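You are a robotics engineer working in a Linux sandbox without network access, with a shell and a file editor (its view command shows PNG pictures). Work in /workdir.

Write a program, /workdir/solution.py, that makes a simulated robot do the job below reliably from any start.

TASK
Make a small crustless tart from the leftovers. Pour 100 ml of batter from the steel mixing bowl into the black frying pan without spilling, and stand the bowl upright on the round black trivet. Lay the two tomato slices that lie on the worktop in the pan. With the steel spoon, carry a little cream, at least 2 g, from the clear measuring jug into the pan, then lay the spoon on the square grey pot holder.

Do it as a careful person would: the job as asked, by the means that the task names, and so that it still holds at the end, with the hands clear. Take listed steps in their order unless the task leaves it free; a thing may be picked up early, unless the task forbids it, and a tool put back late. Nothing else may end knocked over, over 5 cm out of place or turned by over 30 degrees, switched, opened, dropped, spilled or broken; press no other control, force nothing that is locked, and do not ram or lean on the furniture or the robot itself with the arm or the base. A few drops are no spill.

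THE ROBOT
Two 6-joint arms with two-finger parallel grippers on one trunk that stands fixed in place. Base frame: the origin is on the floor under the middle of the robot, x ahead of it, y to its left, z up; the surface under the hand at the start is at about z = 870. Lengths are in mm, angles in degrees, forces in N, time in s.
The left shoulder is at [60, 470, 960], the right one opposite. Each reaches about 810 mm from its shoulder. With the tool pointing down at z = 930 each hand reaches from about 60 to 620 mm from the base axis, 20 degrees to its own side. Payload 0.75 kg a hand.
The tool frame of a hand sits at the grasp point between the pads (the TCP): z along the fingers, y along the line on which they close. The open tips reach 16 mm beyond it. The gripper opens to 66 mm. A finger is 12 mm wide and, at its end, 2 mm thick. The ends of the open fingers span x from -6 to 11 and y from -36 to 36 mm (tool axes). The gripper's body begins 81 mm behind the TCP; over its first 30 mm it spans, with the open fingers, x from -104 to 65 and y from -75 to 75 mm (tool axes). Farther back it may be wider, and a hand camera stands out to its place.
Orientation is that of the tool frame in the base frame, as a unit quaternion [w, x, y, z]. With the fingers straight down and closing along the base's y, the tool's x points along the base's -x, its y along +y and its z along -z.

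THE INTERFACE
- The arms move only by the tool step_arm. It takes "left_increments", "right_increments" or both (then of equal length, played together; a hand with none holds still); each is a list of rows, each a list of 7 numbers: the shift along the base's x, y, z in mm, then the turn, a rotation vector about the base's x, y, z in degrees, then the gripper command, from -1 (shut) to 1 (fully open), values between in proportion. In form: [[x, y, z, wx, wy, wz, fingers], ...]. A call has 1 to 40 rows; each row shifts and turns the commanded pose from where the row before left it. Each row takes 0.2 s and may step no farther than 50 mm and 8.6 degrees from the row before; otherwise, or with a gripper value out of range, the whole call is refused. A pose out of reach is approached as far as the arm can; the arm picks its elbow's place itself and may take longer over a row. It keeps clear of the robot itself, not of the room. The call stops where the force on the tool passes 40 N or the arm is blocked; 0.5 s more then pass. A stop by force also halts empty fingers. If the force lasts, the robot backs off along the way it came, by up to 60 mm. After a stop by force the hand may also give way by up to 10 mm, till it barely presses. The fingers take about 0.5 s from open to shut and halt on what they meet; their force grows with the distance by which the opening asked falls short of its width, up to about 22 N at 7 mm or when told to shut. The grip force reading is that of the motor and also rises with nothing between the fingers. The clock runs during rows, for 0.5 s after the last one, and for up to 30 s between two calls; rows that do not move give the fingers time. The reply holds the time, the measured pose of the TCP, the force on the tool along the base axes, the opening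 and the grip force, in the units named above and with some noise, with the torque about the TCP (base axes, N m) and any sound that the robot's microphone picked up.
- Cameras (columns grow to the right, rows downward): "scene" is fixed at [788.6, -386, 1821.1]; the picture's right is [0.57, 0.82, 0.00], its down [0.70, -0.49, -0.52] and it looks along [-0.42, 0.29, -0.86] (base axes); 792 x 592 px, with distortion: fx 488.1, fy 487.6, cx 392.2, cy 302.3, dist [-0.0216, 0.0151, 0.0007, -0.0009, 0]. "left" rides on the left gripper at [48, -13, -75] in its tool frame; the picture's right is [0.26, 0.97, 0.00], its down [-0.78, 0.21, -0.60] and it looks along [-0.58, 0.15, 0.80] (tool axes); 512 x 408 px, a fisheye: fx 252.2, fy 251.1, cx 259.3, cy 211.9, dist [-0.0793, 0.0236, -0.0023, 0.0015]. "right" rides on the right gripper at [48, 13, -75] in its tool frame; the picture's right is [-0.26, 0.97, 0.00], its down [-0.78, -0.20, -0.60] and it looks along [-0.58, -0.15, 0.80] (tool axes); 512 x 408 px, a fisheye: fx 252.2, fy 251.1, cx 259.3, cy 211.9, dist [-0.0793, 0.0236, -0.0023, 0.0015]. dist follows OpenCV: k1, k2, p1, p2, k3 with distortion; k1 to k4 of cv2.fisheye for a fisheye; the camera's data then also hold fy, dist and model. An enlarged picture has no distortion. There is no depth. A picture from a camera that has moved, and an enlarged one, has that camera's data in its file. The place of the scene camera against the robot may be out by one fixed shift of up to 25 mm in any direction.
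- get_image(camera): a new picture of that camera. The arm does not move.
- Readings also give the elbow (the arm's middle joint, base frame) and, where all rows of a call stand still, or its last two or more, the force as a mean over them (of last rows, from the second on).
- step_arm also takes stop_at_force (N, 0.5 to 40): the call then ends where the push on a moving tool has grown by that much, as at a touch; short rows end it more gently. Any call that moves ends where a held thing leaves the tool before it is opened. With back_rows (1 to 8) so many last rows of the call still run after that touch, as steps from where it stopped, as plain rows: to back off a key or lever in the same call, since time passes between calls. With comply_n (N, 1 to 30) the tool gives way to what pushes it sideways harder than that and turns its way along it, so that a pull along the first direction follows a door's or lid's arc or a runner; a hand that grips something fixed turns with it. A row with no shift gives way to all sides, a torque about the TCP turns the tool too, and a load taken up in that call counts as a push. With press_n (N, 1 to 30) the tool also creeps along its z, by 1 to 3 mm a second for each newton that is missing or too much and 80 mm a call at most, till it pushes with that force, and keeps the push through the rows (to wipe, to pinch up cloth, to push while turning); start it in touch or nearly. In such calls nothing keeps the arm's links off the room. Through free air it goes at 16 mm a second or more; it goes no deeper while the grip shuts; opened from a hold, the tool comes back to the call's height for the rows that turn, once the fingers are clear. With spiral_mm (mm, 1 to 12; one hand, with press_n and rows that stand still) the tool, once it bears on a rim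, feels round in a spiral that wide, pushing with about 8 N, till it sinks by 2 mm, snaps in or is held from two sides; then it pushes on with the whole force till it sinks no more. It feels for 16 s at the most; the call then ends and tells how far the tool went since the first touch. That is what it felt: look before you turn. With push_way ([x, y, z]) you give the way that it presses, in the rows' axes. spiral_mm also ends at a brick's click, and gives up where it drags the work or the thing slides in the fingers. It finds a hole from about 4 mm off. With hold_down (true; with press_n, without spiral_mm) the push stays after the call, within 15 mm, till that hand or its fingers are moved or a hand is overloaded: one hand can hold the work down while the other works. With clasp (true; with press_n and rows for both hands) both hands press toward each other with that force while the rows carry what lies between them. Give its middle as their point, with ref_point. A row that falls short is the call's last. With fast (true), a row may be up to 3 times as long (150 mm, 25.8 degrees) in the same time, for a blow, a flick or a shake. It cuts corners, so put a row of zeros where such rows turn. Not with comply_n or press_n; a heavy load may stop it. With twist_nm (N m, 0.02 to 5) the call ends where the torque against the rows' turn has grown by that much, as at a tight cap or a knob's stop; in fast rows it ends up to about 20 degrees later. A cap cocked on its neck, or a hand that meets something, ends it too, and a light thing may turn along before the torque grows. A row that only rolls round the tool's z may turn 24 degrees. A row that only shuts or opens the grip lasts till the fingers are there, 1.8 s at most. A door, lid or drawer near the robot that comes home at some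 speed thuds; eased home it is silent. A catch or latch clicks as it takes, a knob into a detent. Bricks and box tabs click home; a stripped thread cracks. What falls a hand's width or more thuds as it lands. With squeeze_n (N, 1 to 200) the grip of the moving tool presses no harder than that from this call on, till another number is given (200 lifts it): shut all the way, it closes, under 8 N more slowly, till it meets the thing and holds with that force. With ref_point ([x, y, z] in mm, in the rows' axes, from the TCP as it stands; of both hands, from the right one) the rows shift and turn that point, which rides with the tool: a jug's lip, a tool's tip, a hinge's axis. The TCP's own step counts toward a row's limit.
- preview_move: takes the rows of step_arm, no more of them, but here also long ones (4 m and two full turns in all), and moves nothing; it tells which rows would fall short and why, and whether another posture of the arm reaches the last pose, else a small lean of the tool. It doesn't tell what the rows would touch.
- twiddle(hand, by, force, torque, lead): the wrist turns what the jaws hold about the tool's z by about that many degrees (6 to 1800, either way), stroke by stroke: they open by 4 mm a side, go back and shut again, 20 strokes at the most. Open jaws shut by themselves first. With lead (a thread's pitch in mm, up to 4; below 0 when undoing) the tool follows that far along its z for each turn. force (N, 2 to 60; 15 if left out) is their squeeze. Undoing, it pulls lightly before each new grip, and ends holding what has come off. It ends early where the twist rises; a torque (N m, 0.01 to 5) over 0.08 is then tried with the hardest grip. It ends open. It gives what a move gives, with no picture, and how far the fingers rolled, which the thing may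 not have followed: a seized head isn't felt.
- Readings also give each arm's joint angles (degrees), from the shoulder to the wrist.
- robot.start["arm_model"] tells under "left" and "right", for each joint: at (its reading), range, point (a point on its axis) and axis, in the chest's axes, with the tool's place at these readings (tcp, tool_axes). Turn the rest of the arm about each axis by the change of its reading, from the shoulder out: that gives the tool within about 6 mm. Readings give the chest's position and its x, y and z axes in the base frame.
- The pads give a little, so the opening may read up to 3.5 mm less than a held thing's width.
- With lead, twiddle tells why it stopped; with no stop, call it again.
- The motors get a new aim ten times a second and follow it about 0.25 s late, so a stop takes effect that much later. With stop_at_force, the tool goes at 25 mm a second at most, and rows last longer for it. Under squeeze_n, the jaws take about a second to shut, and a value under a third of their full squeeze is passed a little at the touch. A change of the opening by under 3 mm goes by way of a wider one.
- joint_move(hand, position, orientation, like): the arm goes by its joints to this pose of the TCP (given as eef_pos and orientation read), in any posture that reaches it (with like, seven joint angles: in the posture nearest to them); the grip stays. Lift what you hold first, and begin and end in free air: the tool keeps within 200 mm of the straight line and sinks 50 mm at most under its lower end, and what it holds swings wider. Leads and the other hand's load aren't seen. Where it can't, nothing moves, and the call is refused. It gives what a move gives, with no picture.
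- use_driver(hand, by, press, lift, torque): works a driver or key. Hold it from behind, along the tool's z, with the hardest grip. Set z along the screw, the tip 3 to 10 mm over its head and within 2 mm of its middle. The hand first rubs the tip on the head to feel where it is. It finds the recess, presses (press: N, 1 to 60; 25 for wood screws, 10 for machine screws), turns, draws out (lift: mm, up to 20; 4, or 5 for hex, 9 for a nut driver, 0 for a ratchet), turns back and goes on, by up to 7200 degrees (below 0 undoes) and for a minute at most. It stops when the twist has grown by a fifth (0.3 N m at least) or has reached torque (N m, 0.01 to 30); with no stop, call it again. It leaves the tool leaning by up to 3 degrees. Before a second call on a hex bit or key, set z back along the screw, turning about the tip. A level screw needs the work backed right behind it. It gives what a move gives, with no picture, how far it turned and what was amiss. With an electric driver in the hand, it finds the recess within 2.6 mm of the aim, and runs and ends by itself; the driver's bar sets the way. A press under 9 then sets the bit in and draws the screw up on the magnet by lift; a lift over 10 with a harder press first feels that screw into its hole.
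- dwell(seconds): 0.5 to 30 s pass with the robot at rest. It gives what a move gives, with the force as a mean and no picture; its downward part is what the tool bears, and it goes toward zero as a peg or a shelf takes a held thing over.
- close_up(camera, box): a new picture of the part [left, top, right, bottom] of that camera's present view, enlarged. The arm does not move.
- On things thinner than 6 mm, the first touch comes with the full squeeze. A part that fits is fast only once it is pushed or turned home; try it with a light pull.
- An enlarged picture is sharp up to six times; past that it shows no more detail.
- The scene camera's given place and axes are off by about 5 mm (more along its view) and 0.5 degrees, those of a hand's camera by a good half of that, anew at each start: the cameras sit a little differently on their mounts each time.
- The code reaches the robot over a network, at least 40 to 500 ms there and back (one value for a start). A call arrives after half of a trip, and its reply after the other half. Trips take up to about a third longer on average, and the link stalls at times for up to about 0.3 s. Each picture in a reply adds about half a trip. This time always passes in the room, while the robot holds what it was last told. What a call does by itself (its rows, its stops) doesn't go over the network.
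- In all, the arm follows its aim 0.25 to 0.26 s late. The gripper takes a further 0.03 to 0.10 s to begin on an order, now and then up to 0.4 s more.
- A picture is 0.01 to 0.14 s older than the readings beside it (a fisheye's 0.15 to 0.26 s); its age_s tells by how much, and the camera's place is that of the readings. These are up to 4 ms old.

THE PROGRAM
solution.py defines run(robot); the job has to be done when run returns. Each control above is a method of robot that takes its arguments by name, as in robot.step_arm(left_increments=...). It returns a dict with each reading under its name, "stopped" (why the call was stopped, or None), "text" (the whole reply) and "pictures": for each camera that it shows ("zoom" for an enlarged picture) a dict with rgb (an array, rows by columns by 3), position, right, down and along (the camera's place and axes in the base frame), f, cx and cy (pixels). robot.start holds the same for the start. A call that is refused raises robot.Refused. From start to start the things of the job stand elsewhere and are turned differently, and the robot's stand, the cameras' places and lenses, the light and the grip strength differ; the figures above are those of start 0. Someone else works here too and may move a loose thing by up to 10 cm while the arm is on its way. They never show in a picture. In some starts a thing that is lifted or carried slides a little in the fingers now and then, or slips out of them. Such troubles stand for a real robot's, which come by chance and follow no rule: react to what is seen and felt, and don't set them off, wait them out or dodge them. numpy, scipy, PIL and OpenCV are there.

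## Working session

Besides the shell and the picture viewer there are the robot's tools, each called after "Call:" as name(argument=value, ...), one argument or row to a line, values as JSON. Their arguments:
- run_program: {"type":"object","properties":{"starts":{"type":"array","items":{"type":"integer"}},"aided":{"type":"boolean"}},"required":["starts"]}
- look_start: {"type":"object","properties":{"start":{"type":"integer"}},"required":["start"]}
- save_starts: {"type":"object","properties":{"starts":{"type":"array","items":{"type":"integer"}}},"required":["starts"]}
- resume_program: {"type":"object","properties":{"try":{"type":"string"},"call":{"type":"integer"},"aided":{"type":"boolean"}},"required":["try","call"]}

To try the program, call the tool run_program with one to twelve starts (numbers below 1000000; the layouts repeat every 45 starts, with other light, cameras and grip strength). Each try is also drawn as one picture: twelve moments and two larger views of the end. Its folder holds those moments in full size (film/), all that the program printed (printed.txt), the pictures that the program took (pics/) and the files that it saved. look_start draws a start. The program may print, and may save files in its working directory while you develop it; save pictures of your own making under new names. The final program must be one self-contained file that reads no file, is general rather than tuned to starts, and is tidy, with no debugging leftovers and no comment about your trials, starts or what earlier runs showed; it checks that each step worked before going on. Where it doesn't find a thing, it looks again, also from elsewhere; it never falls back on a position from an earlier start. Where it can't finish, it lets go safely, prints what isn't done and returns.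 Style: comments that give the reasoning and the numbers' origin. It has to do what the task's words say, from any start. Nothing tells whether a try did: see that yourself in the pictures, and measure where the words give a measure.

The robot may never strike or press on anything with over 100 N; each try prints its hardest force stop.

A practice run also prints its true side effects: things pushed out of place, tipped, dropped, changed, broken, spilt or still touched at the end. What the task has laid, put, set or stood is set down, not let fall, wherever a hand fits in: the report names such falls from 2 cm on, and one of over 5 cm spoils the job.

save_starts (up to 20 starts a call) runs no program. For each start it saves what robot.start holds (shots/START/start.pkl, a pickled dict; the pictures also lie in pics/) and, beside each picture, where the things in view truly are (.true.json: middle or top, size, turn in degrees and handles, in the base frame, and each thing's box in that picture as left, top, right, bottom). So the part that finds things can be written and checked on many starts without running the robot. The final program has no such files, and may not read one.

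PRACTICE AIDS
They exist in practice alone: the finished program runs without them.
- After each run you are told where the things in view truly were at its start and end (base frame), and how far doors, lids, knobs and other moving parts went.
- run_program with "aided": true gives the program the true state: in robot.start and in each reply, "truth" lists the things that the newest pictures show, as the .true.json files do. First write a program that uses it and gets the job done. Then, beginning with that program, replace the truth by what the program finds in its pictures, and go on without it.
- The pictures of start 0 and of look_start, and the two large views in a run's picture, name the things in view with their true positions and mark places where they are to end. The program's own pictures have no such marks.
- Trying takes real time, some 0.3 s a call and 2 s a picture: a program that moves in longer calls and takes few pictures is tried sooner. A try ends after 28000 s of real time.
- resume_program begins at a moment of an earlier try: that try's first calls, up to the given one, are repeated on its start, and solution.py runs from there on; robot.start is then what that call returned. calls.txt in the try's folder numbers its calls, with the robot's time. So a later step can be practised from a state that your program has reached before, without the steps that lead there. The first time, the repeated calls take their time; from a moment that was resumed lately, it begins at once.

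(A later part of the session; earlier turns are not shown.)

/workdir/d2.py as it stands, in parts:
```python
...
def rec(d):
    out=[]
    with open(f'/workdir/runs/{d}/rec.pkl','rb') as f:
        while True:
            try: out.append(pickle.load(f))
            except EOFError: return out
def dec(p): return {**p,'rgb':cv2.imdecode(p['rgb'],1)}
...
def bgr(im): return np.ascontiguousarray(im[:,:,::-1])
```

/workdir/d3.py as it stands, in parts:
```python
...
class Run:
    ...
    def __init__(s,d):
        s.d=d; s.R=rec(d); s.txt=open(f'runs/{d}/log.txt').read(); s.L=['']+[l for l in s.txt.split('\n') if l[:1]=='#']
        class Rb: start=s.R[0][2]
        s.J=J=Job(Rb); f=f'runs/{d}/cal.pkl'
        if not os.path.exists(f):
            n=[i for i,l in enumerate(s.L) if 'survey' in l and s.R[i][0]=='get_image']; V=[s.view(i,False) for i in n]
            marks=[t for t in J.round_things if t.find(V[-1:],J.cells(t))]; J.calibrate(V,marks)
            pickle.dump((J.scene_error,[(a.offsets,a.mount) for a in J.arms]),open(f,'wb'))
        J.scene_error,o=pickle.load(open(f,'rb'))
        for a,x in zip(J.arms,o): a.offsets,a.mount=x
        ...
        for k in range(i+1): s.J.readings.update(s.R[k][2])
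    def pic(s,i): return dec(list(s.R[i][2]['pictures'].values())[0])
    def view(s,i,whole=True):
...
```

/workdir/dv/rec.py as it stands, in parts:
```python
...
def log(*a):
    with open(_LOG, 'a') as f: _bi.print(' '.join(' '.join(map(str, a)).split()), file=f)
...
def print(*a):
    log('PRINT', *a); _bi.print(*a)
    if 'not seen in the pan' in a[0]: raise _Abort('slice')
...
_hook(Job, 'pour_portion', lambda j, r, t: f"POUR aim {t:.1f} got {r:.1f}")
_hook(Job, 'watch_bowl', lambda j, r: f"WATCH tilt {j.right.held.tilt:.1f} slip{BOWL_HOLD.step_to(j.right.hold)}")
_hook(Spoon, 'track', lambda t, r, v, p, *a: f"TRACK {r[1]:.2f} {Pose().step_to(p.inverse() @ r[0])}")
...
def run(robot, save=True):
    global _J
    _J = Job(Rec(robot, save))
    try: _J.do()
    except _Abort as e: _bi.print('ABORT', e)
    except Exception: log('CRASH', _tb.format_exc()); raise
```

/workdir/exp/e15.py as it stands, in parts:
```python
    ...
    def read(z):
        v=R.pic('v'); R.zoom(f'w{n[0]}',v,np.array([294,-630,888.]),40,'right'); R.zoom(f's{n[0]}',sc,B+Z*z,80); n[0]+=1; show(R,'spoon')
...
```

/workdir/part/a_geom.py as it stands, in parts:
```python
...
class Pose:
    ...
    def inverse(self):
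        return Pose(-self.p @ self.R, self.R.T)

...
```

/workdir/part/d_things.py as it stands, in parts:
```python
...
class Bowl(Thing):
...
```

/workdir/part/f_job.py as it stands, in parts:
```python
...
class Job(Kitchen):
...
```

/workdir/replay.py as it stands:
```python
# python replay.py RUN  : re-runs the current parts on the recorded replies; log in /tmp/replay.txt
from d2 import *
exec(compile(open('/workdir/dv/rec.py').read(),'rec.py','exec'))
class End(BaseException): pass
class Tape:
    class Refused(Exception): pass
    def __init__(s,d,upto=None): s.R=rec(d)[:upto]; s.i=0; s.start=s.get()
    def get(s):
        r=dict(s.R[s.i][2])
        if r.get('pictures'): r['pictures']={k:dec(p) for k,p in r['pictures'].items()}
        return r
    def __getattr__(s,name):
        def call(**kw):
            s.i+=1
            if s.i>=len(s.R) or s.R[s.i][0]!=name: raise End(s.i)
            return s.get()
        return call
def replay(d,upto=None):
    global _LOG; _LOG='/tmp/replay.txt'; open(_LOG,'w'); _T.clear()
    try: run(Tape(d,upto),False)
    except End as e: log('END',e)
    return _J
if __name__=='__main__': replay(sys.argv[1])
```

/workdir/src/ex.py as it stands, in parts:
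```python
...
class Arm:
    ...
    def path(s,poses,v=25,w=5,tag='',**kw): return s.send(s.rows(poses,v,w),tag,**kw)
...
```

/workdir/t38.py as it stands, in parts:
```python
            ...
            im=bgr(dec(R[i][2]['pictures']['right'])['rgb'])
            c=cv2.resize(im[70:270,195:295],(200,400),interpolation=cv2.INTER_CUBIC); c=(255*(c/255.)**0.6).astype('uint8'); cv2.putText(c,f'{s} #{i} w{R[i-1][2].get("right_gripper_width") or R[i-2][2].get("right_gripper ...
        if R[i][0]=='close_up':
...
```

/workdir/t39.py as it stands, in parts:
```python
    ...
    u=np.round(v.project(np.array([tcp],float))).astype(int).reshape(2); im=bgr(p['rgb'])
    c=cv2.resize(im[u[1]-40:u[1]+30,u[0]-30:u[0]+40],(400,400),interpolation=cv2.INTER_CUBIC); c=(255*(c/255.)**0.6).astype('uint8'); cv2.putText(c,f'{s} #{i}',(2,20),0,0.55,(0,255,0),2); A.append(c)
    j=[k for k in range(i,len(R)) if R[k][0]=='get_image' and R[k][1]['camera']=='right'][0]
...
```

View /workdir/v/m39.png

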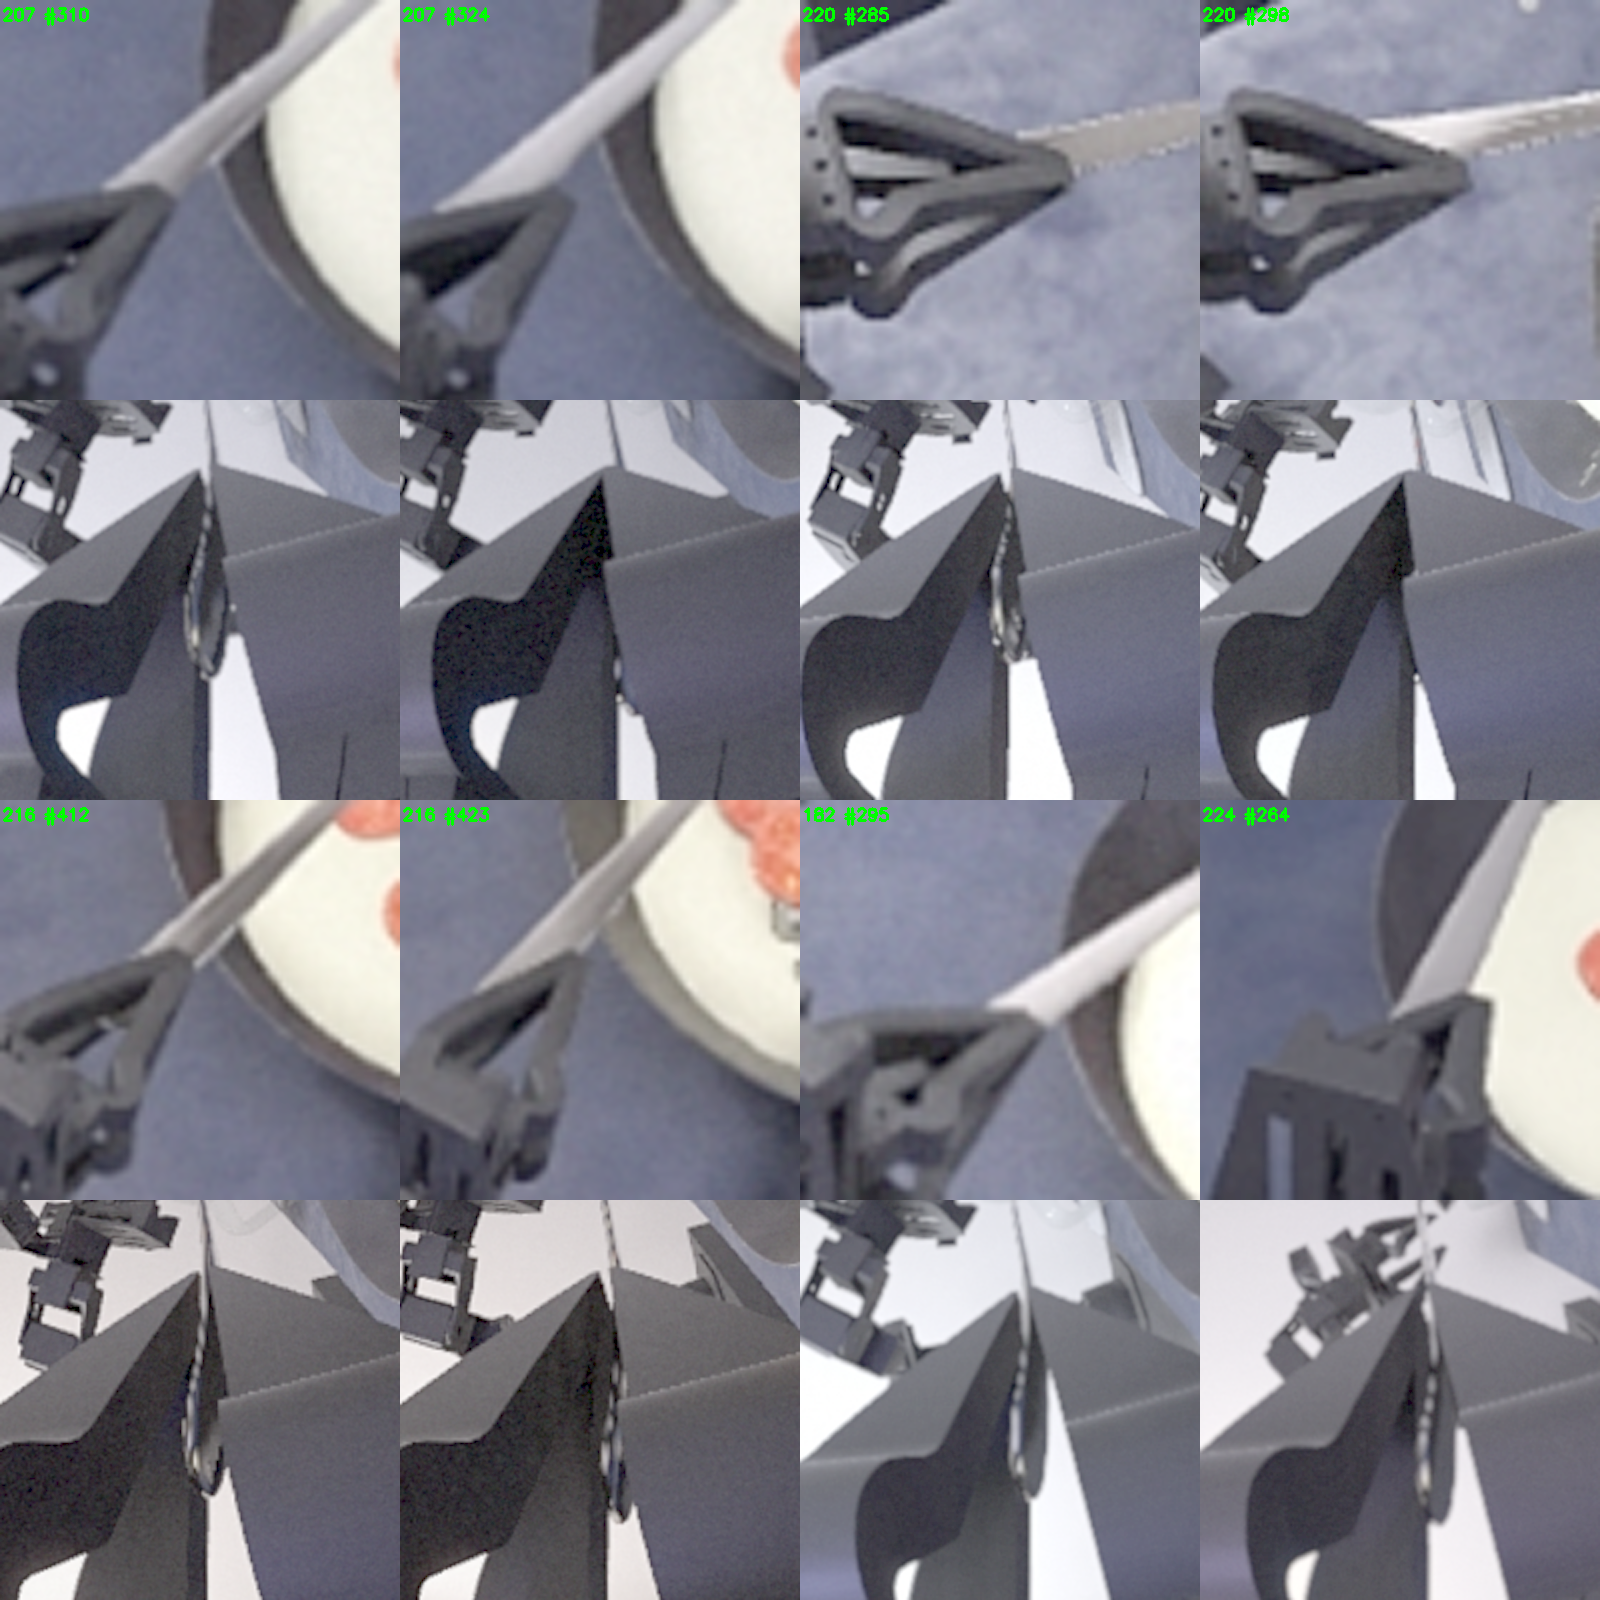

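```bash
cd /workdir; cat > t40.py <<'E'
from d3 import *
import glob
rows=[]
for d in sorted(glob.glob('runs/04[2-5]_*')):
    d=d[5:]
    if not os.path.exists(f'runs/{d}/log.txt'): continue
    txt=open(f'runs/{d}/log.txt').read()
    if 'scoop' not in txt or d[-3:] in ('207','220','216','224'): continue
    R=rec(d); L=['']+[l for l in txt.split('\n') if l[:1]=='#']; w=66; n=0
    for i in range(len(R)):
        w=R[i][2].get('right_gripper_width',w)
        if w<4 and R[i][0]=='get_image' and R[i][1]['camera']=='right' and n<6:
            n+=1
            im=bgr(dec(R[i][2]['pictures']['right'])['rgb']); c=cv2.resize(im[130:280,215:290],(160,320),interpolation=cv2.INTER_CUBIC); c=(255*(c/255.)**0.45).astype('uint8'); cv2.putText(c,f'{d[1:3]}_{d[9:]}#{i} {w}',(2,14),0,0.5,(0,120,0),2); rows.append(c)
    ws=[R[i][2]['right_gripper_width'] for i in range(len(R)) if R[i][2].get('right_gripper_width',9)<4]; print(d,[w for k,w in enumerate(ws) if k==0 or w!=ws[k-1]])
while len(rows)%10: rows.append(rows[0]*0)
cv2.imwrite('v/m40.png',np.vstack([np.hstack(rows[i:i+10]) for i in range(0,len(rows),10)]))
E
python t40.py; grep "TRACK" runs/045_start{182,185,187,193,207,216,220,224}/log.txt | awk -F: '!s[$1]++'
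```

```text
044_start110 [2.4, 2.0, 1.8, 2.0, 1.8, 2.0, 1.8, 2.0, 1.8, 2.0, 1.8, 2.0, 1.8, 2.0, 1.8, 2.0, 1.8, 2.0, 1.8, 2.0, 1.8, 2.0, 1.8, 2.0, 1.8, 2.0, 1.8, 2.0, 1.8, 2.0]
044_start124 [2.2, 1.9, 1.8, 1.9, 1.8, 0.0]
044_start126 [1.9, 1.6, 1.9, 1.6, 1.9, 1.6, 1.9, 1.6, 1.9, 1.6]
044_start136 [0.0, 2.3, 2.0, 2.1, 2.0]
044_start138 [2.1, 1.9, 1.7, 1.9, 1.7, 1.9, 1.7, 1.9, 1.7, 1.9, 1.7, 1.9, 1.7, 1.9, 1.7, 1.9, 2.1, 1.9, 2.1, 1.9, 2.1, 1.9, 2.1, 1.9, 2.1, 1.9, 2.1, 1.9, 2.1, 1.9, 2.1, 1.9, 2.1, 1.9, 2.1, 1.9, 2.1, 1.9, 2.1, 1.9, 2.1, 1.9, 2.1, 1.9, 2.1, 1.9, 2.1, 1.9, 2.1, 1.9, 2.1, 1.9, 2.1, 1.9, 2.1, 1.9, 2.1, 1.9, 2.1, 1.9, 2.1, 1.9]
044_start150 [2.1, 1.8]
045_start182 [2.2, 1.9]
045_start185 [2.0]
045_start187 [2.0, 1.9]
045_start193 [1.9]
runs/045_start182/log.txt:TRACK 0.32 [10. -1.4 0.4 0. -2. 1.2]
runs/045_start185/log.txt:TRACK 0.30 [ 3.8 -0.7 0.6 -0. -2.3 0.3]
runs/045_start187/log.txt:TRACK 0.31 [ 6.6 0.2 -0.2 -0. -2.2 0.8]
runs/045_start193/log.txt:TRACK 0.30 [ 5.4 1.4 0.7 -0. -1.9 1. ]
runs/045_start207/log.txt:TRACK 0.32 [ 4.7 1.5 -0.9 0. 1.1 1.9]
runs/045_start216/log.txt:TRACK 0.26 [ 0.9 1.2 -1.4 -0. 0.2 0.2]
runs/045_start220/log.txt:TRACK 0.25 [ 6. -0.3 1.2 -0. -2.4 0.8]
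runs/045_start224/log.txt:TRACK 0.31 [ 5.6 -0.2 0.2 0. -1.4 2. ]
```

View /workdir/v/m40.png

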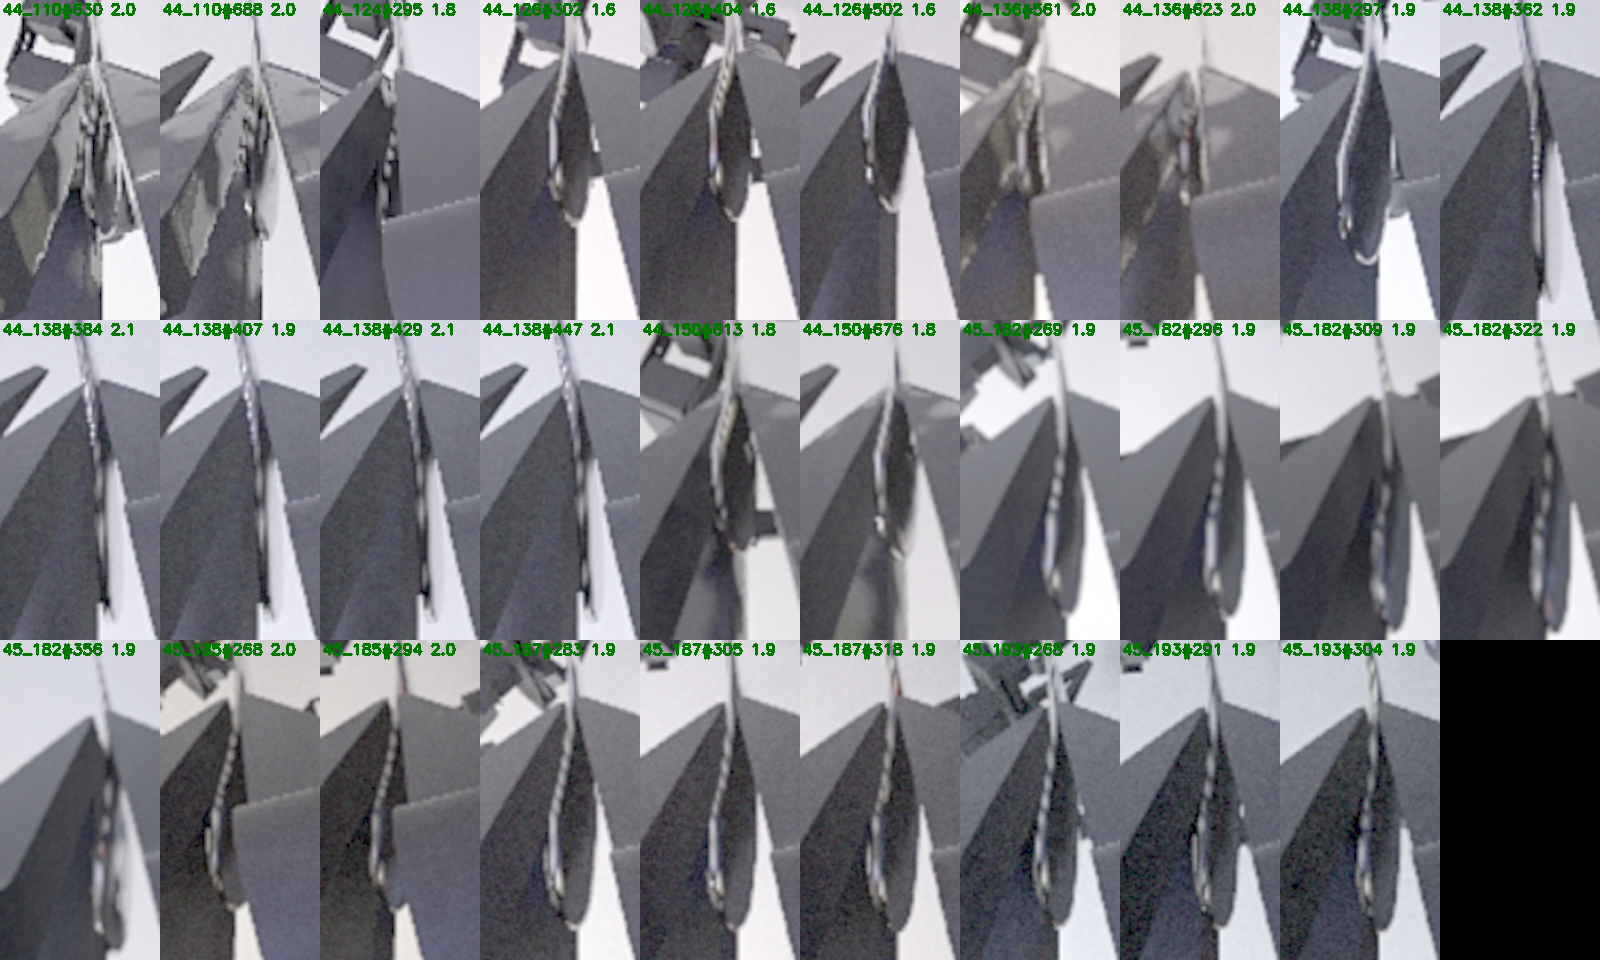

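```bash
cd /workdir; cat > t41.py <<'E'
from d3 import *
rows=[]
for s in '180 182 185 187 189 193 200 204 207 216 220 224'.split():
    d='045_start'+s; R=rec(d); L=['']+[l for l in open(f'runs/{d}/log.txt').read().split('\n') if l[:1]=='#']
    e=([i for i,l in enumerate(L) if 'pour_portion/wait' in l]+[999])[0]
    i=[i for i,l in enumerate(L) if 'watch_bowl' in l and i<e][-1]
    c=bgr(dec(R[i][2]['pictures']['right'])['rgb'])[:330,50:450].copy(); cv2.putText(c,f'{s} #{i}',(2,20),0,0.55,(0,255,0),2); rows.append(c)
cv2.imwrite('v/m41.png',np.vstack([np.hstack(rows[i:i+4]) for i in range(0,len(rows),4)]))
E
python t41.py; sed -n '/GAUGE/,$p' runs/045_start189/log.txt | cut -c1-150 | head -48; echo; sed -n '/lay_slice\/take_slice\/locate/,$p' runs/045_start200/log.txt | cut -c1-170 | grep -v "look_round\|^HELD" | head -50; echo; grep -B22 -m1 "nothing bears" runs/045_start216/log.txt | cut -c1-150
```

```text
GAUGE 152.1 slip[ 1.7 2.1 -3.5 2.6 2.1 -0.9]
#63 t104.8/280 pour_batter/pour_portion r16 [ 530.3 -173.6 1034.6] lag -2,0,28 F 19,17,0 w10.4
#64 t/284 pour_batter/pour_portion/locate/look ['scene']
HELD bowl
#65 t106.1/287 pour_batter/pour_portion/locate/look/wait [0.5]
#66 t/291 pour_batter/pour_portion/locate/look ['left']
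FIND pan v2 0.30 [483.8 -29. ] g-0.0
#67 t107.2/294 pour_batter/pour_portion/settle r1 [ 529.2 -172.7 1035.5] lag -2,-1,27 F 18,16,-2 w10.4
#68 t108.5/298 pour_batter/pour_portion/settle r3 [ 521.9 -175.3 1056.6] lag -1,-1,31 F 5,2,-9 w10.4
#69 t/301 pour_batter/pour_portion/watch_bowl/look ['right']
PRINT Trouble: the bowl has swung in the fingers.
#70 t109.6/303 recover/release/grip l1 [ 271. 222.1 1155.8] lag 3,-3,-6 F -2,2,-1 w65.9
#71 t110.4/306 recover/release/grip l1 [ 271. 222. 1155.8] lag 3,-3,-6 F -1,2,-1 w65.9
#72 t112.2/312 recover/shift l6 [ 255.6 241.8 1211.6] lag 0,0,2 F -2,2,-11 w65.9
#73 t114.3/319 recover/park/swing l6 [ 61.1 218.9 1126.7] lag -1,1,-7 F 2,-12,10 w65.9
#74 t115.1/321 recover/grip r1 [ 521.4 -175. 1059.6] lag -1,-2,28 F 7,6,-8 w10.4
#75 t119.2/334 recover/put_back/untip r17 [ 451.9 -129.7 1044.8] lag -1,0,15 F 10,9,1 w10.4
#76 t121.2/340 recover/put_back/carry/settle r7 [ 451.3 -131.4 1080. ] lag 1,2,9 F -15,-13,-15 w10.4
#77 t122.2/343 recover/put_back/carry/settle r2 [ 452.3 -129.5 1065.5] lag 3,3,7 F -16,-13,-14 w10.4
#78 t130.9/366 recover/put_back/carry r40 [ 279.6 -356.9 1071.4] lag 1,-2,1 F 10,6,4 w10.4
#79 t133.3/374 recover/put_back/carry r9 [ 243.5 -408.1 1072.7] lag 0,0,0 F 9,4,3 w10.6
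#80 t137.6/386 recover/put_back/carry/touch_down/settle r18 [ 239.9 -409.7 970.2] lag 4,1,-5 F 1,0,4 w10.6
#81 t138.6/389 recover/put_back/carry/touch_down/settle r2 [ 242.8 -409.4 956.6] lag 4,1,-6 F -2,2,4 w10.6
#82 t139.4/392 recover/put_back/carry/touch_down/shift r1 [ 242.6 -409.7 952.5] lag 4,1,-6 F 0,-1,4 w10.6
#83 t140.3/395 recover/put_back/carry/touch_down/shift r1 [ 241.9 -409.8 948.6] lag 4,0,-6 F -2,0,4 w10.6
#84 t141.1/397 recover/put_back/carry/touch_down/shift r1 [ 243. -410.1 944.5] lag 4,0,-6 F -2,1,6 w10.6
#85 t142.0/399 recover/put_back/carry/touch_down/shift r1 [ 243.6 -409.8 941.9] lag 3,0,-7 F -2,0,7 w10.4
#86 t142.8/401 recover/put_back/carry/touch_down/shift r1 [ 245. -409.8 940.3] lag 1,0,-9 F -2,-2,13 w10.4
#87 t143.9/404 recover/put_back/carry/touch_down/shift r1 [ 244.7 -409.3 937.8] lag 0,-1,-11 F 1,2,16 w10.6
#88 t144.7/407 recover/put_back/carry/touch_down/shift r1 [ 245.4 -409.1 935.5] lag -2,-1,-13 F 1,3,20 w10.8
#89 t145.6/410 recover/put_back/carry/touch_down/shift r1 [ 245. -409. 933.5] lag -3,-2,-15 F 2,0,23 w11.0
#90 t146.4/412 recover/put_back/carry/touch_down/shift r1 [ 243.1 -409.6 928.5] lag -2,-2,-14 F 1,2,21 w12.5
#91 t147.2/416 recover/put_back/carry/touch_down/shift r1 [ 243.3 -409.7 926.5] lag -3,-2,-16 F -3,0,24 w12.9
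#92 t148.1/418 recover/put_back/carry/touch_down/shift r1 [ 243.6 -410. 924. ] lag -3,-2,-17 F -5,0,23 w13.7
#93 t148.9/420 recover/put_back/carry/touch_down/shift r1 [ 243.7 -410. 920.7] lag -4,-2,-18 F -12,-3,26 w14.4
#94 t149.8/422 recover/put_back/carry/touch_down/shift r1 [ 243.7 -410. 918.3] lag -4,-2,-20 F -14,-6,31 w15.0
#95 t150.7/424 recover/put_back/carry/touch_down/shift r1 [ 243.7 -409.7 914.6] lag -5,-3,-20 F -13,-7,31 w16.3
PRINT Trouble: nothing bears the right hand up at [ 243. -410. 943.].
#96 t151.6/427 recover/grip r1 [ 243.6 -409.7 914.2] lag -5,-3,-19 F -13,-6,30 w16.5
#97 t158.3/444 recover/put_back/carry/settle r30 [ 238.8 -412.1 1041. ] lag 4,2,2 F -6,-5,-14 w10.6
#98 t159.5/449 recover/put_back/carry/settle r3 [ 247.5 -408.3 1060.9] lag 5,2,4 F -3,-4,-12 w10.6
#99 t161.6/453 recover/put_back/carry r7 [ 247.3 -408.3 1062.2] lag 0,0,3 F 8,2,-4 w10.6
#100 t166.0/463 recover/put_back/carry/touch_down/settle r18 [ 244.6 -407.8 963.3] lag 3,0,-6 F -2,0,3 w10.6
#101 t166.8/465 recover/put_back/carry/touch_down/settle r1 [ 242.6 -410.8 955.4] lag 3,0,-5 F 0,2,4 w10.6
#102 t167.8/469 recover/put_back/carry/touch_down/shift r1 [ 242.6 -410.3 952.5] lag 2,0,-6 F -1,0,5 w10.6
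#103 t168.7/471 recover/put_back/carry/touch_down/shift r1 [ 241.3 -410.3 947.2] lag 4,0,-5 F 0,-2,5 w10.6
#104 t169.5/474 recover/put_back/carry/touch_down/shift r1 [ 242.7 -409.7 943.5] lag 3,0,-5 F -1,-2,4 w10.6
#105 t170.4/476 recover/put_back/carry/touch_down/shift r1 [ 242.3 -410. 940.4] lag 3,0,-6 F -2,1,5 w10.6

#116 t/518 lay_slice/take_slice/locate/look ['scene']
FIND slice v1 0.96 [386.6 75. ] g0.1
#117 t160.2/521 lay_slice/take_slice/approach/grip r1 [ 61.9 -220. 1122.2] lag -2,0,-2 F -1,-1,-1 w65.8
#118 t163.3/524 lay_slice/take_slice/approach/travel/swing r13 [ 351.7 20.3 1075.2] lag 4,3,5 F -11,-20,-9 w65.8
#119 t165.6/528 lay_slice/take_slice/approach/travel/settle r9 [367.2 43.6 964.8] lag 2,3,-3 F 1,4,6 w65.8
#120 t166.4/529 lay_slice/take_slice/approach/travel/settle r1 [369.1 44.8 956.4] lag 3,5,3 F -12,-20,-5 w65.8
#121 t167.1/530 lay_slice/take_slice/approach/travel/settle r1 [370.1 46. 958.9] lag 2,5,6 F -11,-19,-5 w65.8
#122 t167.9/533 lay_slice/take_slice/approach/travel/settle r1 [370.1 46.4 963.5] lag 2,5,5 F -11,-20,-6 w65.8
#123 t/536 lay_slice/take_slice/approach/locate/look ['scene']
#124 t169.1/538 lay_slice/take_slice/approach/locate/look/wait [0.5]
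#125 t/540 lay_slice/take_slice/approach/locate/look ['right']
FIND slice v2 0.70 [386.5 74.8] g-1.1
#126 t172.1/546 lay_slice/take_slice/touch_down/settle r12 [385.8 72.4 903.7] lag 1,5,4 F -13,-21,-1 w65.8
#127 t172.9/547 lay_slice/take_slice/touch_down/settle r1 [386.2 73.9 896.3] lag 0,3,8 F 6,12,4 w65.8
#128 t173.6/549 lay_slice/take_slice/touch_down/settle r1 [384.3 71.6 891.4] lag 0,4,18 F 10,19,0 w65.8
#129 t174.4/550 lay_slice/take_slice/touch_down/settle r1 [383.1 69.3 892.8] lag 2,6,26 F -3,-5,-7 w65.8
#130 t175.1/552 lay_slice/take_slice/touch_down/settle r1 [382.6 72.7 896.3] lag 4,6,31 F 0,0,-6 w65.8
#131 t175.9/553 lay_slice/take_slice/touch_down/settle r1 [385.9 74. 902.8] lag 3,4,29 F 8,17,-3 w65.8
#132 t176.6/554 lay_slice/take_slice/touch_down/shift r1 [386. 73.9 901.4] lag 3,3,26 F 15,27,0 w65.8
#133 t177.4/556 lay_slice/take_slice/touch_down/shift r1 [385.2 72.3 898.1] lag 3,3,25 F 13,22,0 w65.8
#134 t178.1/558 lay_slice/take_slice/touch_down/shift r1 [385.4 72.6 896. ] lag 3,3,24 F 13,24,1 w65.8
#135 t178.9/559 lay_slice/take_slice/touch_down/shift r1 [385.3 72.6 893.4] lag 2,3,22 F 13,22,1 w65.8
#136 t179.6/560 lay_slice/take_slice/touch_down/shift r1 [385.8 73.1 892.2] lag 2,2,19 F 11,19,1 w65.8
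#137 t180.4/561 lay_slice/take_slice/touch_down/shift r1 [385.2 71.4 887.1] lag 2,3,20 F 13,23,1 w65.8
#138 t181.1/562 lay_slice/take_slice/touch_down/shift r1 [385.3 71.4 886.9] lag 2,3,17 F 13,22,3 w65.8
#139 t182.1/564 lay_slice/take_slice/touch_down/relax r2 [386.3 72.8 886.8] lag 1,2,3 F 7,13,9 w65.8
#140 t183.0/566 lay_slice/take_slice/take/grip r1 [388.8 71.7 886.8] lag -2,3,3 F 8,14,8 w57.7
#141 t185.4/570 lay_slice/take_slice/take/grip r1 [390.2 71.1 886.9] lag -3,3,3 F 5,6,6 w38.9
#142 t187.5/575 lay_slice/settle r8 [391. 71.6 928.8] lag 1,3,32 F -1,-2,-8 w39.2
#143 t188.9/580 lay_slice/settle r4 [391.6 72.7 962.2] lag -1,1,30 F 2,3,-6 w39.2
#144 t192.8/588 lay_slice/settle r17 [569. -85.9 989.3] lag 3,2,3 F -25,-17,-8 w39.2
#145 t194.0/591 lay_slice/settle r3 [571.7 -86.6 960.9] lag 3,1,3 F -23,-16,-5 w38.9
#146 t/593 lay_slice/locate/look ['scene']
#147 t195.2/596 lay_slice/locate/look/wait [0.5]
#148 t/598 lay_slice/locate/look ['right']
FIND pan v2 0.44 [586.9 -31.9] g0.0
PRINT Trouble: an opening of 19.6 mm is no hold on the tomato slice.
#149 t196.0/600 recover/grip r1 [572.5 -86.6 960.8] lag 3,1,3 F 0,0,0 w4.8 STOP stopped in row 1 (right hand): the held thing left the tool; the commanded pose is now the
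PRINT Trouble: the right arm was stopped in row 1 (right hand): the held thing left the tool; the commanded pose is now the measured one.
#150 t196.8/602 recover/grip r1 [572.5 -86.6 960.9] lag 0,0,0 F -8,-4,-3 w0.0
#151 t197.7/604 recover/release/grip r1 [572.8 -86.8 960.5] lag 0,0,0 F -6,-4,-3 w5.9
#152 t198.7/606 recover/release/grip r1 [572.6 -86.8 960. ] lag 0,0,1 F 14,10,6 w40.0
#153 t200.4/609 recover/shift r6 [ 559. -106.1 1006.3] lag -1,-2,19 F -1,0,-7 w40.0
#154 t201.8/611 recover/park/rise r4 [ 518.5 -132.7 1071.2] lag -5,-4,9 F 24,15,10 w40.0
#155 t205.3/617 recover/park/swing r15 [ 62.4 -212. 1133.4] lag -2,-8,-13 F 0,10,7 w40.0
#156 t/620 lay_slice/locate/look ['scene']
FIND pan v1 0.01 NO [566.2 12.2] g-0.0
#176 t/673 lay_slice/locate/look ['scene']
FIND pan v7 0.01 NO [579.6 5.7] g-0.0
FIND pan v7 0.02 NO [ 726.2 -624. ] g0.0

#266 t383.2/1100 carry_cream/carry/settle l4 [ 494.7 265.1 1002.7] lag 4,-1,7 F -18,16,-10 w5.1
#267 t384.2/1103 carry_cream/carry/settle l2 [ 497.1 263.8 1010.9] lag 3,-1,11 F -16,14,-11 w5.1
#268 t389.2/1120 carry_cream/carry l21 [ 561.7 289.2 1001.3] lag 1,-1,21 F 8,-5,-5 w4.2
#269 t390.1/1123 carry_cream/carry/touch_down/settle l1 [ 563.3 289.7 1002.1] lag -1,-1,15 F 14,-8,4 w4.2
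#270 t390.9/1125 carry_cream/carry/touch_down/settle l1 [ 561.4 290.2 1002.5] lag -3,-2,22 F 21,-10,-3 w4.2
#271 t391.8/1128 carry_cream/carry/touch_down/settle l1 [ 558.8 289.7 1003.6] lag -3,-2,29 F 22,-11,-4 w4.2
#272 t392.7/1131 carry_cream/carry/touch_down/settle l1 [ 558.4 289.4 1005.1] lag -2,-3,34 F 16,-7,-10 w4.2
#273 t393.6/1133 carry_cream/carry/touch_down/settle l1 [ 558.1 289.6 1009.5] lag -1,-3,34 F 12,-5,-11 w4.2
#274 t394.4/1135 carry_cream/carry/touch_down/shift l1 [ 558.7 289.7 1010.5] lag -1,-3,29 F 14,-6,-7 w4.2
#275 t395.3/1137 carry_cream/carry/touch_down/shift l1 [ 559.5 289.7 1010.7] lag -2,-3,25 F 18,-8,-4 w4.2
#276 t396.2/1139 carry_cream/carry/touch_down/shift l1 [ 559. 289.8 1008.1] lag -1,-3,23 F 17,-7,-2 w4.2
#277 t397.0/1141 carry_cream/carry/touch_down/shift l1 [ 559.2 289.7 1007.7] lag -1,-4,20 F 14,-7,-3 w4.2
#278 t397.9/1143 carry_cream/carry/touch_down/shift l1 [ 559.1 289.6 1006. ] lag -1,-4,18 F 14,-6,0 w4.2
#279 t398.8/1144 carry_cream/carry/touch_down/shift l1 [ 559.6 289.5 1005.7] lag -2,-4,14 F 15,-6,1 w4.2
#280 t399.6/1146 carry_cream/carry/touch_down/shift l1 [ 559.5 290.1 1005.1] lag -2,-5,10 F 16,-7,5 w4.2
#281 t400.5/1148 carry_cream/carry/touch_down/shift l1 [ 559.9 290.4 1004.4] lag -3,-5,7 F 14,-5,6 w4.2
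#282 t401.4/1151 carry_cream/carry/touch_down/shift l1 [ 559.2 290.6 1004.3] lag -2,-6,3 F 13,-4,8 w4.2
#283 t402.3/1153 carry_cream/carry/touch_down/shift l1 [ 558.9 290.3 1004.4] lag -2,-6,-1 F 12,-5,11 w4.2
#284 t403.1/1155 carry_cream/carry/touch_down/shift l1 [ 559.1 289.6 1004.5] lag -2,-6,-5 F 8,-1,12 w4.2
#285 t404.0/1158 carry_cream/carry/touch_down/shift l1 [ 559.9 288.2 1004.6] lag -3,-5,-9 F 6,-3,12 w4.2
#286 t404.9/1160 carry_cream/carry/touch_down/shift l1 [ 559.5 288.8 1004.4] lag -3,-5,-13 F 8,-2,16 w4.2
#287 t405.8/1162 carry_cream/carry/touch_down/shift l1 [ 559.5 289. 1004.1] lag -3,-5,-17 F 8,-2,19 w4.2
PRINT Trouble: nothing bears the left hand up at [559. 289. 997.].
```

View /workdir/v/m41.png

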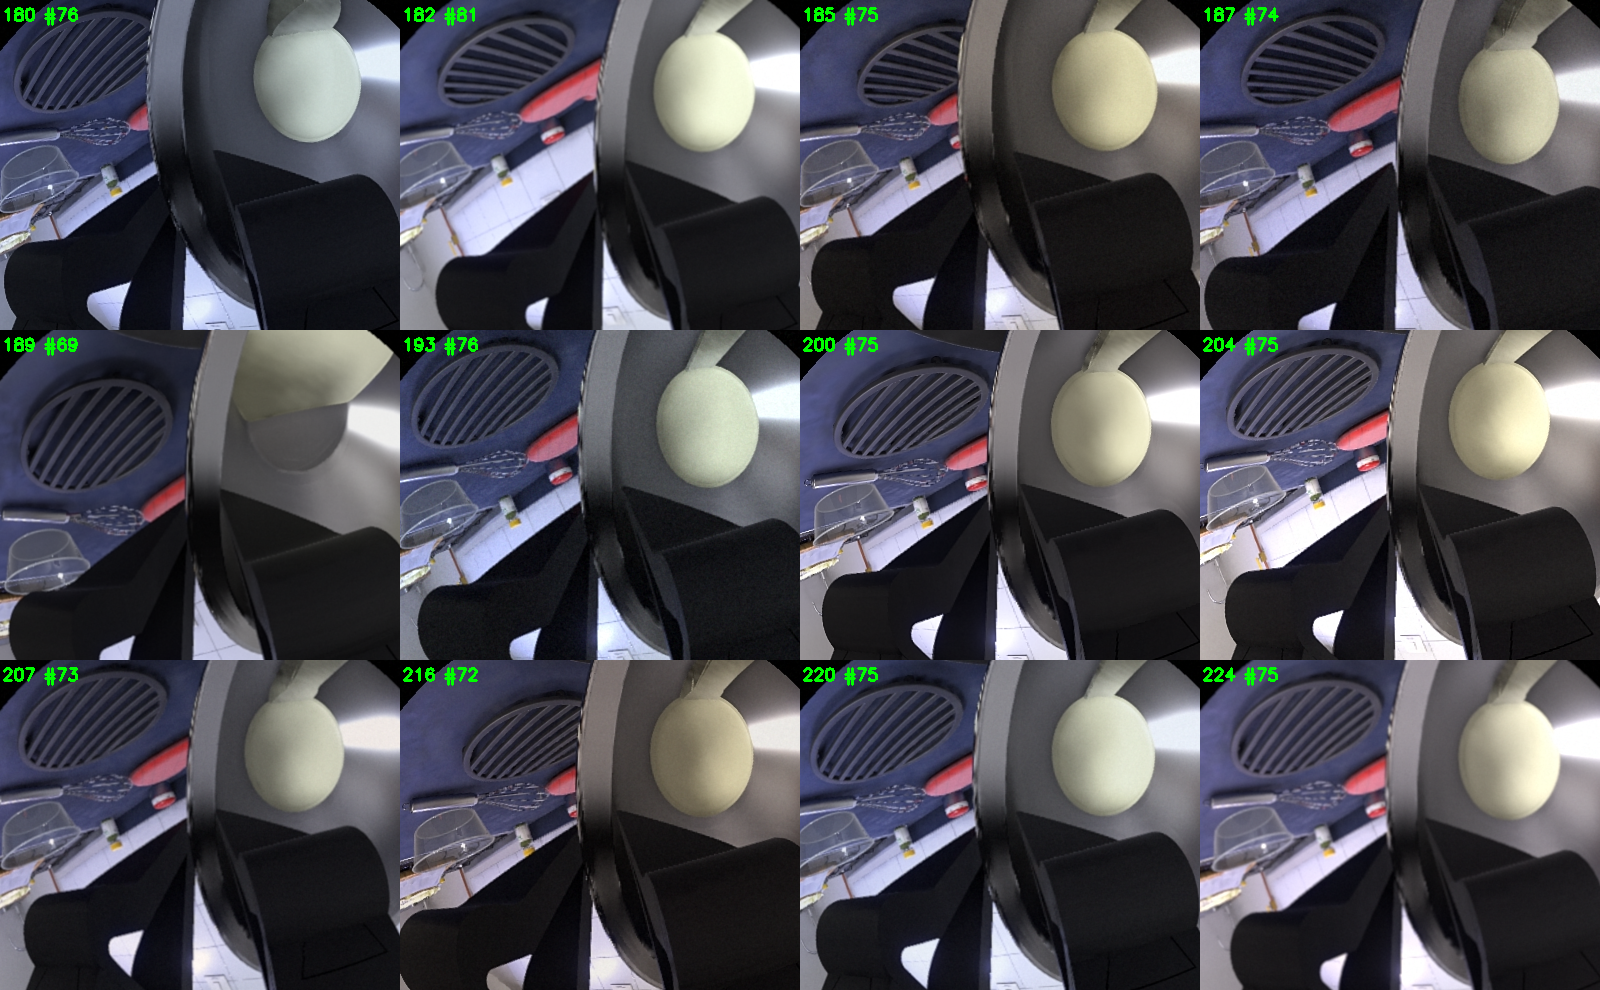

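```bash
cd /workdir; cat part/c_view.py | sed -n '/def trace/,$p'; cat > t42.py <<'E'
from replay import *
import replay as rp
out=[]
for d in sys.argv[1:]:
    rp._LOG='/dev/null'; D=[]
    g=Bowl.gauge; f=Bowl.follow_rim
    def pack(v): return dict(rgb=None,v={k:x for k,x in v.__dict__.items() if k!='arm'},tool=v.arm.pose,hold=v.arm.hold)
    def gg(s,v):
        r=g(s,v); D.append(('g',pack(v),r[0],r[1].inverse()@v.arm.pose)); return r
    def ff(s,v,p):
        r=f(s,v,p)
        if p.tilt>20: D.append(('w',pack(v),rp._J.robot.n))
        return r
    Bowl.gauge=gg; Bowl.follow_rim=ff
    def stop(s): raise End()
    Job.stand_bowl=stop
    try: rp.run(Tape('045_start'+d,110),False)
    except End: pass
    Bowl.gauge=g; Bowl.follow_rim=f
    def pl(x): return ('P',x.p,x.R) if isinstance(x,Pose) else {k:pl(y) for k,y in x.items()} if isinstance(x,dict) else tuple(map(pl,x)) if isinstance(x,tuple) else x
    pickle.dump([pl(x) for x in D],open(f'/tmp/w_{d}.pkl','wb'))
E
(OMP_NUM_THREADS=1 python t42.py 180 182 185 187 189 193 >/dev/null &  OMP_NUM_THREADS=1 python t42.py 200 204 207 216 220 224 > /dev/null; wait); ls /tmp/w_*
```

```text
    def trace(self, points, outward, contrast, reach):
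        """Looks for the edge within `reach` pixels of each outline point.

        Returns which points have one, how many pixels farther out it lies, and how
        many pixels each point goes outward for a millimetre along x, y and z.
        """
        pixels = self.project(points)
        slopes = np.stack([self.project(points + e) - pixels for e in np.eye(3)], 1)
        along = np.einsum("ni,nij->nj", np.cross(Z, outward), slopes)
        across = unit(along[:, ::-1] * [1, -1])
        across *= np.sign(np.einsum("ni,nij,nj->n", outward, slopes, across))[:, None]
        steps = np.arange(-reach - 1, reach + 1.1, 0.25)
        line = pixels[:, None] + across[:, None] * steps[:, None]
        tones = np.mean([sample(self.tones, line + s * unit(along)[:, None]) for s in (-2, 0, 2)], 0)
        fall = tones[:, :-8] - tones[:, 8:]  # over two pixels
        # From afar only the thing's own contrast counts; close by, the sharpest edge.
        strength = norm(fall * [1, 2, 0]) if contrast is None or reach <= 4 else fall @ contrast
        best = strength.argmax(1)
        found = (strength.max(1) > 0.06) & (best > 0) & (best < fall.shape[1] - 1)
        found &= sample(self.clear, line).min(1) > 0.99
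        return found, steps[best + 4][found], np.einsum("nij,nj->ni", slopes, across)[found]

    def support(self, points, tangents):
        """How well the picture's edges run along these bits of line, from -1 to 1."""
        pixels = self.project(points)
        u, v = np.moveaxis(unit(self.project(points + tangents) - pixels), -1, 0)
        edges = sample(edge_field(self.tones, self.clear, 0.015, 1.2)[0], pixels)
        return edges[..., 0] * (u * u - v * v) - edges[..., 1] * 2 * u * v
/tmp/w_180.pkl
/tmp/w_182.pkl
/tmp/w_185.pkl
/tmp/w_187.pkl
/tmp/w_189.pkl
/tmp/w_193.pkl
/tmp/w_200.pkl
/tmp/w_204.pkl
/tmp/w_207.pkl
/tmp/w_216.pkl
/tmp/w_220.pkl
/tmp/w_224.pkl
```

```bash
cd /workdir; sed -n '/^class Pan/,/^class Spoon/p' part/d_things.py; sed -n '1,/def calibrate/p' part/e_calib.py; python - <<'E'
from d3 import *
R=rec('045_start200'); a=bgr(dec(R[156][2]['pictures']['scene'])['rgb'])[100:508,200:712]; b=bgr(dec(R[148][2]['pictures']['right'])['rgb']); c=bgr(dec(R[146][2]['pictures']['scene'])['rgb'])[100:508,200:712]
cv2.imwrite('v/m42.png',np.hstack([c,b,a]))
E
```

```text
class Pan(Thing):
    name, least, contrast = "frying pan", 0.14, (-0.3, 1, 0)
    outline, patches = circle(139.9, 48.5), [rings(124, 132)]
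    FLOOR = TABLE + 5

    @staticmethod
    def wall(height):
        """The radius that is free at a height above its floor."""
        return np.interp(height, [0, 44, 48, 49], [104, 137, 137, 300])

    def looks(self, light, warm, red, busy):
        return ramp(warm, 0.08, 0.2) * ramp(light, 0.5, 0.25) * ramp(red, 0.3, 0.2)


class Trivet(Thing):
    name, least, contrast = "trivet", 0.09, (0, 1, 0)
    outline, patches = circle(89.7, 15.6), [rings(40, 65)]
    TOP = TABLE + 18

    def looks(self, light, warm, red, busy):
        return ramp(busy, 0.04, 0.1) * ramp(light, 0.5, 0.25)


class Slice(Thing):
    name, least, contrast, skirt, slack = "tomato slice", 0.15, (0, 0, 1), 4, 3
    outline, patches = circle(22.7, 6.4), [rings(8, 16)]
    squeeze, widths = 7, (30, 54)  # it is soft

    def looks(self, light, warm, red, busy):
        return ramp(red, 0.15, 0.35)


class Holder(Thing):
    name, least, contrast, turns = "pot holder", 0.16, (0.3, 1, 0), range(0, 90, 10)
    outline, patches = rounded_square(81, 8), [rings(35, 65)]
    TOP = TABLE + 12

    def looks(self, light, warm, red, busy):
        return ramp(warm, 0.1, 0.2) * ramp(light, 0.1, 0.3) * ramp(red, 0.3, 0.2)


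class Spoon(Thing):


# ---------------------------------------------------------------------------
# The kitchen: what the robot knows of itself and of the things
# ---------------------------------------------------------------------------

# Poses for Arm.polar from which a hand sees its half of the worktop. They turn each
# joint widely, so that the error of each reading shows in the pictures.
LOOKOUTS = [(40, 330, 1200, 35, 0, 0), (25, 400, 1110, 20, 0, -30), (20, 420, 1130, 20, 30, 30),
            (30, 520, 1100, 20, 15, 70), (45, 540, 1100, 25, 0, -50), (65, 450, 1130, 25, -30, -30)]


class Kitchen:
    def __init__(self, robot):
        self.robot, self.readings = robot, dict(robot.start)
        self.right, self.left = self.arms = [Arm(robot, self.readings, s) for s in ("right", "left")]
        self.scene_error = STILL  # from the scene camera's given pose to its true one
        self.bowl, self.pan, self.trivet, self.jug = Bowl(), Pan(), Trivet(), Jug()
        self.slices, self.holder, self.spoon = [Slice(), Slice()], Holder(), Spoon()
        self.round_things = [self.bowl, self.pan, self.trivet, self.jug, *self.slices]
        self.things = [*self.round_things, self.holder, self.spoon]

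    def wait(self, seconds):
        self.readings.update(self.robot.dwell(seconds=seconds))

    def standing(self, but=None):
        """The things that stand at a known place."""
        return [t for t in self.things if t.pose and t not in (but, self.left.load, self.right.load)]

    def clearance(self, points, but=None):
        """The least gap between the points and the things."""
        return min((np.maximum(apart(points, top) - radius, points[:, 2] - top[2]).min()
                    for thing in self.standing(but) for top, radius in thing.posts()), default=np.inf)

    def correct(self, view):
        """Puts the view's camera where it truly is; returns that pose's slopes."""
        arm = view.arm
        if arm is None:
            view.camera = view.given.stepped(self.scene_error)
            return np.eye(6)
        tool, slopes = arm.chain.forward(view.q + arm.offsets)
        tool = tool @ arm.chain.forward(view.q)[0].inverse() @ view.tool
        view.camera = tool @ (view.tool.inverse() @ view.given).stepped(arm.mount)
        slopes[:3] += np.radians(np.cross(slopes[3:].T, view.camera.p - tool.p)).T
        return np.hstack([slopes, np.kron(np.eye(2), tool.R)])

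    def look(self, arm=None, whole=False):
        """A view from a hand or the scene camera; unless whole, less the arms and their loads."""
        camera = arm.side if arm else "scene"
        if arm and not whole:  # its picture is a quarter of a second older than its pose
            self.wait(0.5)
        reply = self.robot.get_image(camera=camera)
        self.readings.update(reply)
        view = View(reply["pictures"][camera], arm)
        self.correct(view)
        for other in self.arms:
            for corners in other.blocks() if other is not arm else []:
                view.hide(corners)
            if other.load:
                outline = other.load.outline[::4]
                view.hide(other.held @ np.vstack([1.08 * outline, outline * [0.7, 0.7, 0]]))
        if whole:
            view.clear = view.whole
        return view

    def look_closely(self, point):
        """An enlarged view round a point, from the scene camera."""
        picture = self.robot.start["pictures"]["scene"]
        size = np.array(picture["rgb"].shape[1::-1])
        middle = np.clip(View(picture).project(point), 50, size - 50)
        reply = self.robot.close_up(camera="scene", box=[int(n) for n in (*middle - 50, *middle + 50)])
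        view = View(reply["pictures"]["zoom"])
        self.correct(view)
        return view

    def look_round(self, arm):
        other = self.left if arm is self.right else self.right
        views = []
        arm.rise()
        for lookout in LOOKOUTS if other.parked else LOOKOUTS[:4]:  # the last two are in the middle
            arm.swing(arm.polar(*lookout))
            views.append(self.look(arm))
        arm.park()
        return views

    def cells(self, thing):
        """Where a thing may be: within reach of the arm that needs it, and not in another."""
        arms = [self.left] if thing in (self.jug, self.holder, self.spoon) else self.arms
        reach = 680 if thing in (self.holder, self.spoon, *self.slices) else 830
        allowed = np.any([apart(GRID, arm.shoulder) < reach for arm in arms], 0) & (GRID[..., 0] > 220)
        for other in self.standing(thing):
            if other.pose.p[2] < TABLE + 3:  # else it may stand on this very thing
                allowed &= apart(GRID, other.pose.p) > other.radius + thing.radius / 2
        return allowed

    def spot(self, thing, views):
        """Finds a thing again within the 100 mm by which someone may have moved it."""
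        return thing.pose and thing.find(views, self.cells(thing) & (apart(GRID, thing.pose.p) < 130))

    def moved(self, thing, *arms):
        """Whether a thing is now seen elsewhere. If it has stayed, a hand may well hide it."""
        before = thing.pose.p
        return self.spot(thing, [self.look(a) for a in (None, *arms)]) and apart(thing.pose.p, before) > 12

    def locate(self, thing, *arms):
        """Finds a thing from where the cameras are, or else from elsewhere."""
        if self.spot(thing, [self.look(arm) for arm in (None, *arms)]):
            return
        views = []
        for arm in sorted(self.arms, key=lambda a: apart(a.shoulder, (thing.pose or Pose()).p)):
            if not arm.load:
                views += self.look_round(arm) + [self.look()]
                if self.spot(thing, views) or thing.find(views, self.cells(thing)):
                    return
        raise Trouble(f"the {thing.name} can't be found")

    def survey(self):
        """Finds the things, and by them calibrates arms and cameras."""
        for thing in self.things:
            thing.pose = None
        for arm in self.arms:
            arm.park()
        views = self.look_round(self.right) + self.look_round(self.left) + [self.look()]
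        marks = [thing for thing in self.round_things if thing.find(views[-1:], self.cells(thing))]
        if len(marks) < 3 or self.calibrate(views, marks) < 0.4:
            raise Trouble("the cameras don't agree on where the things are")
        for thing in self.things:
            if not self.spot(thing, views):
                thing.pose = None
                thing.find(views, self.cells(thing))

    def calibrate(self, views, marks):
```

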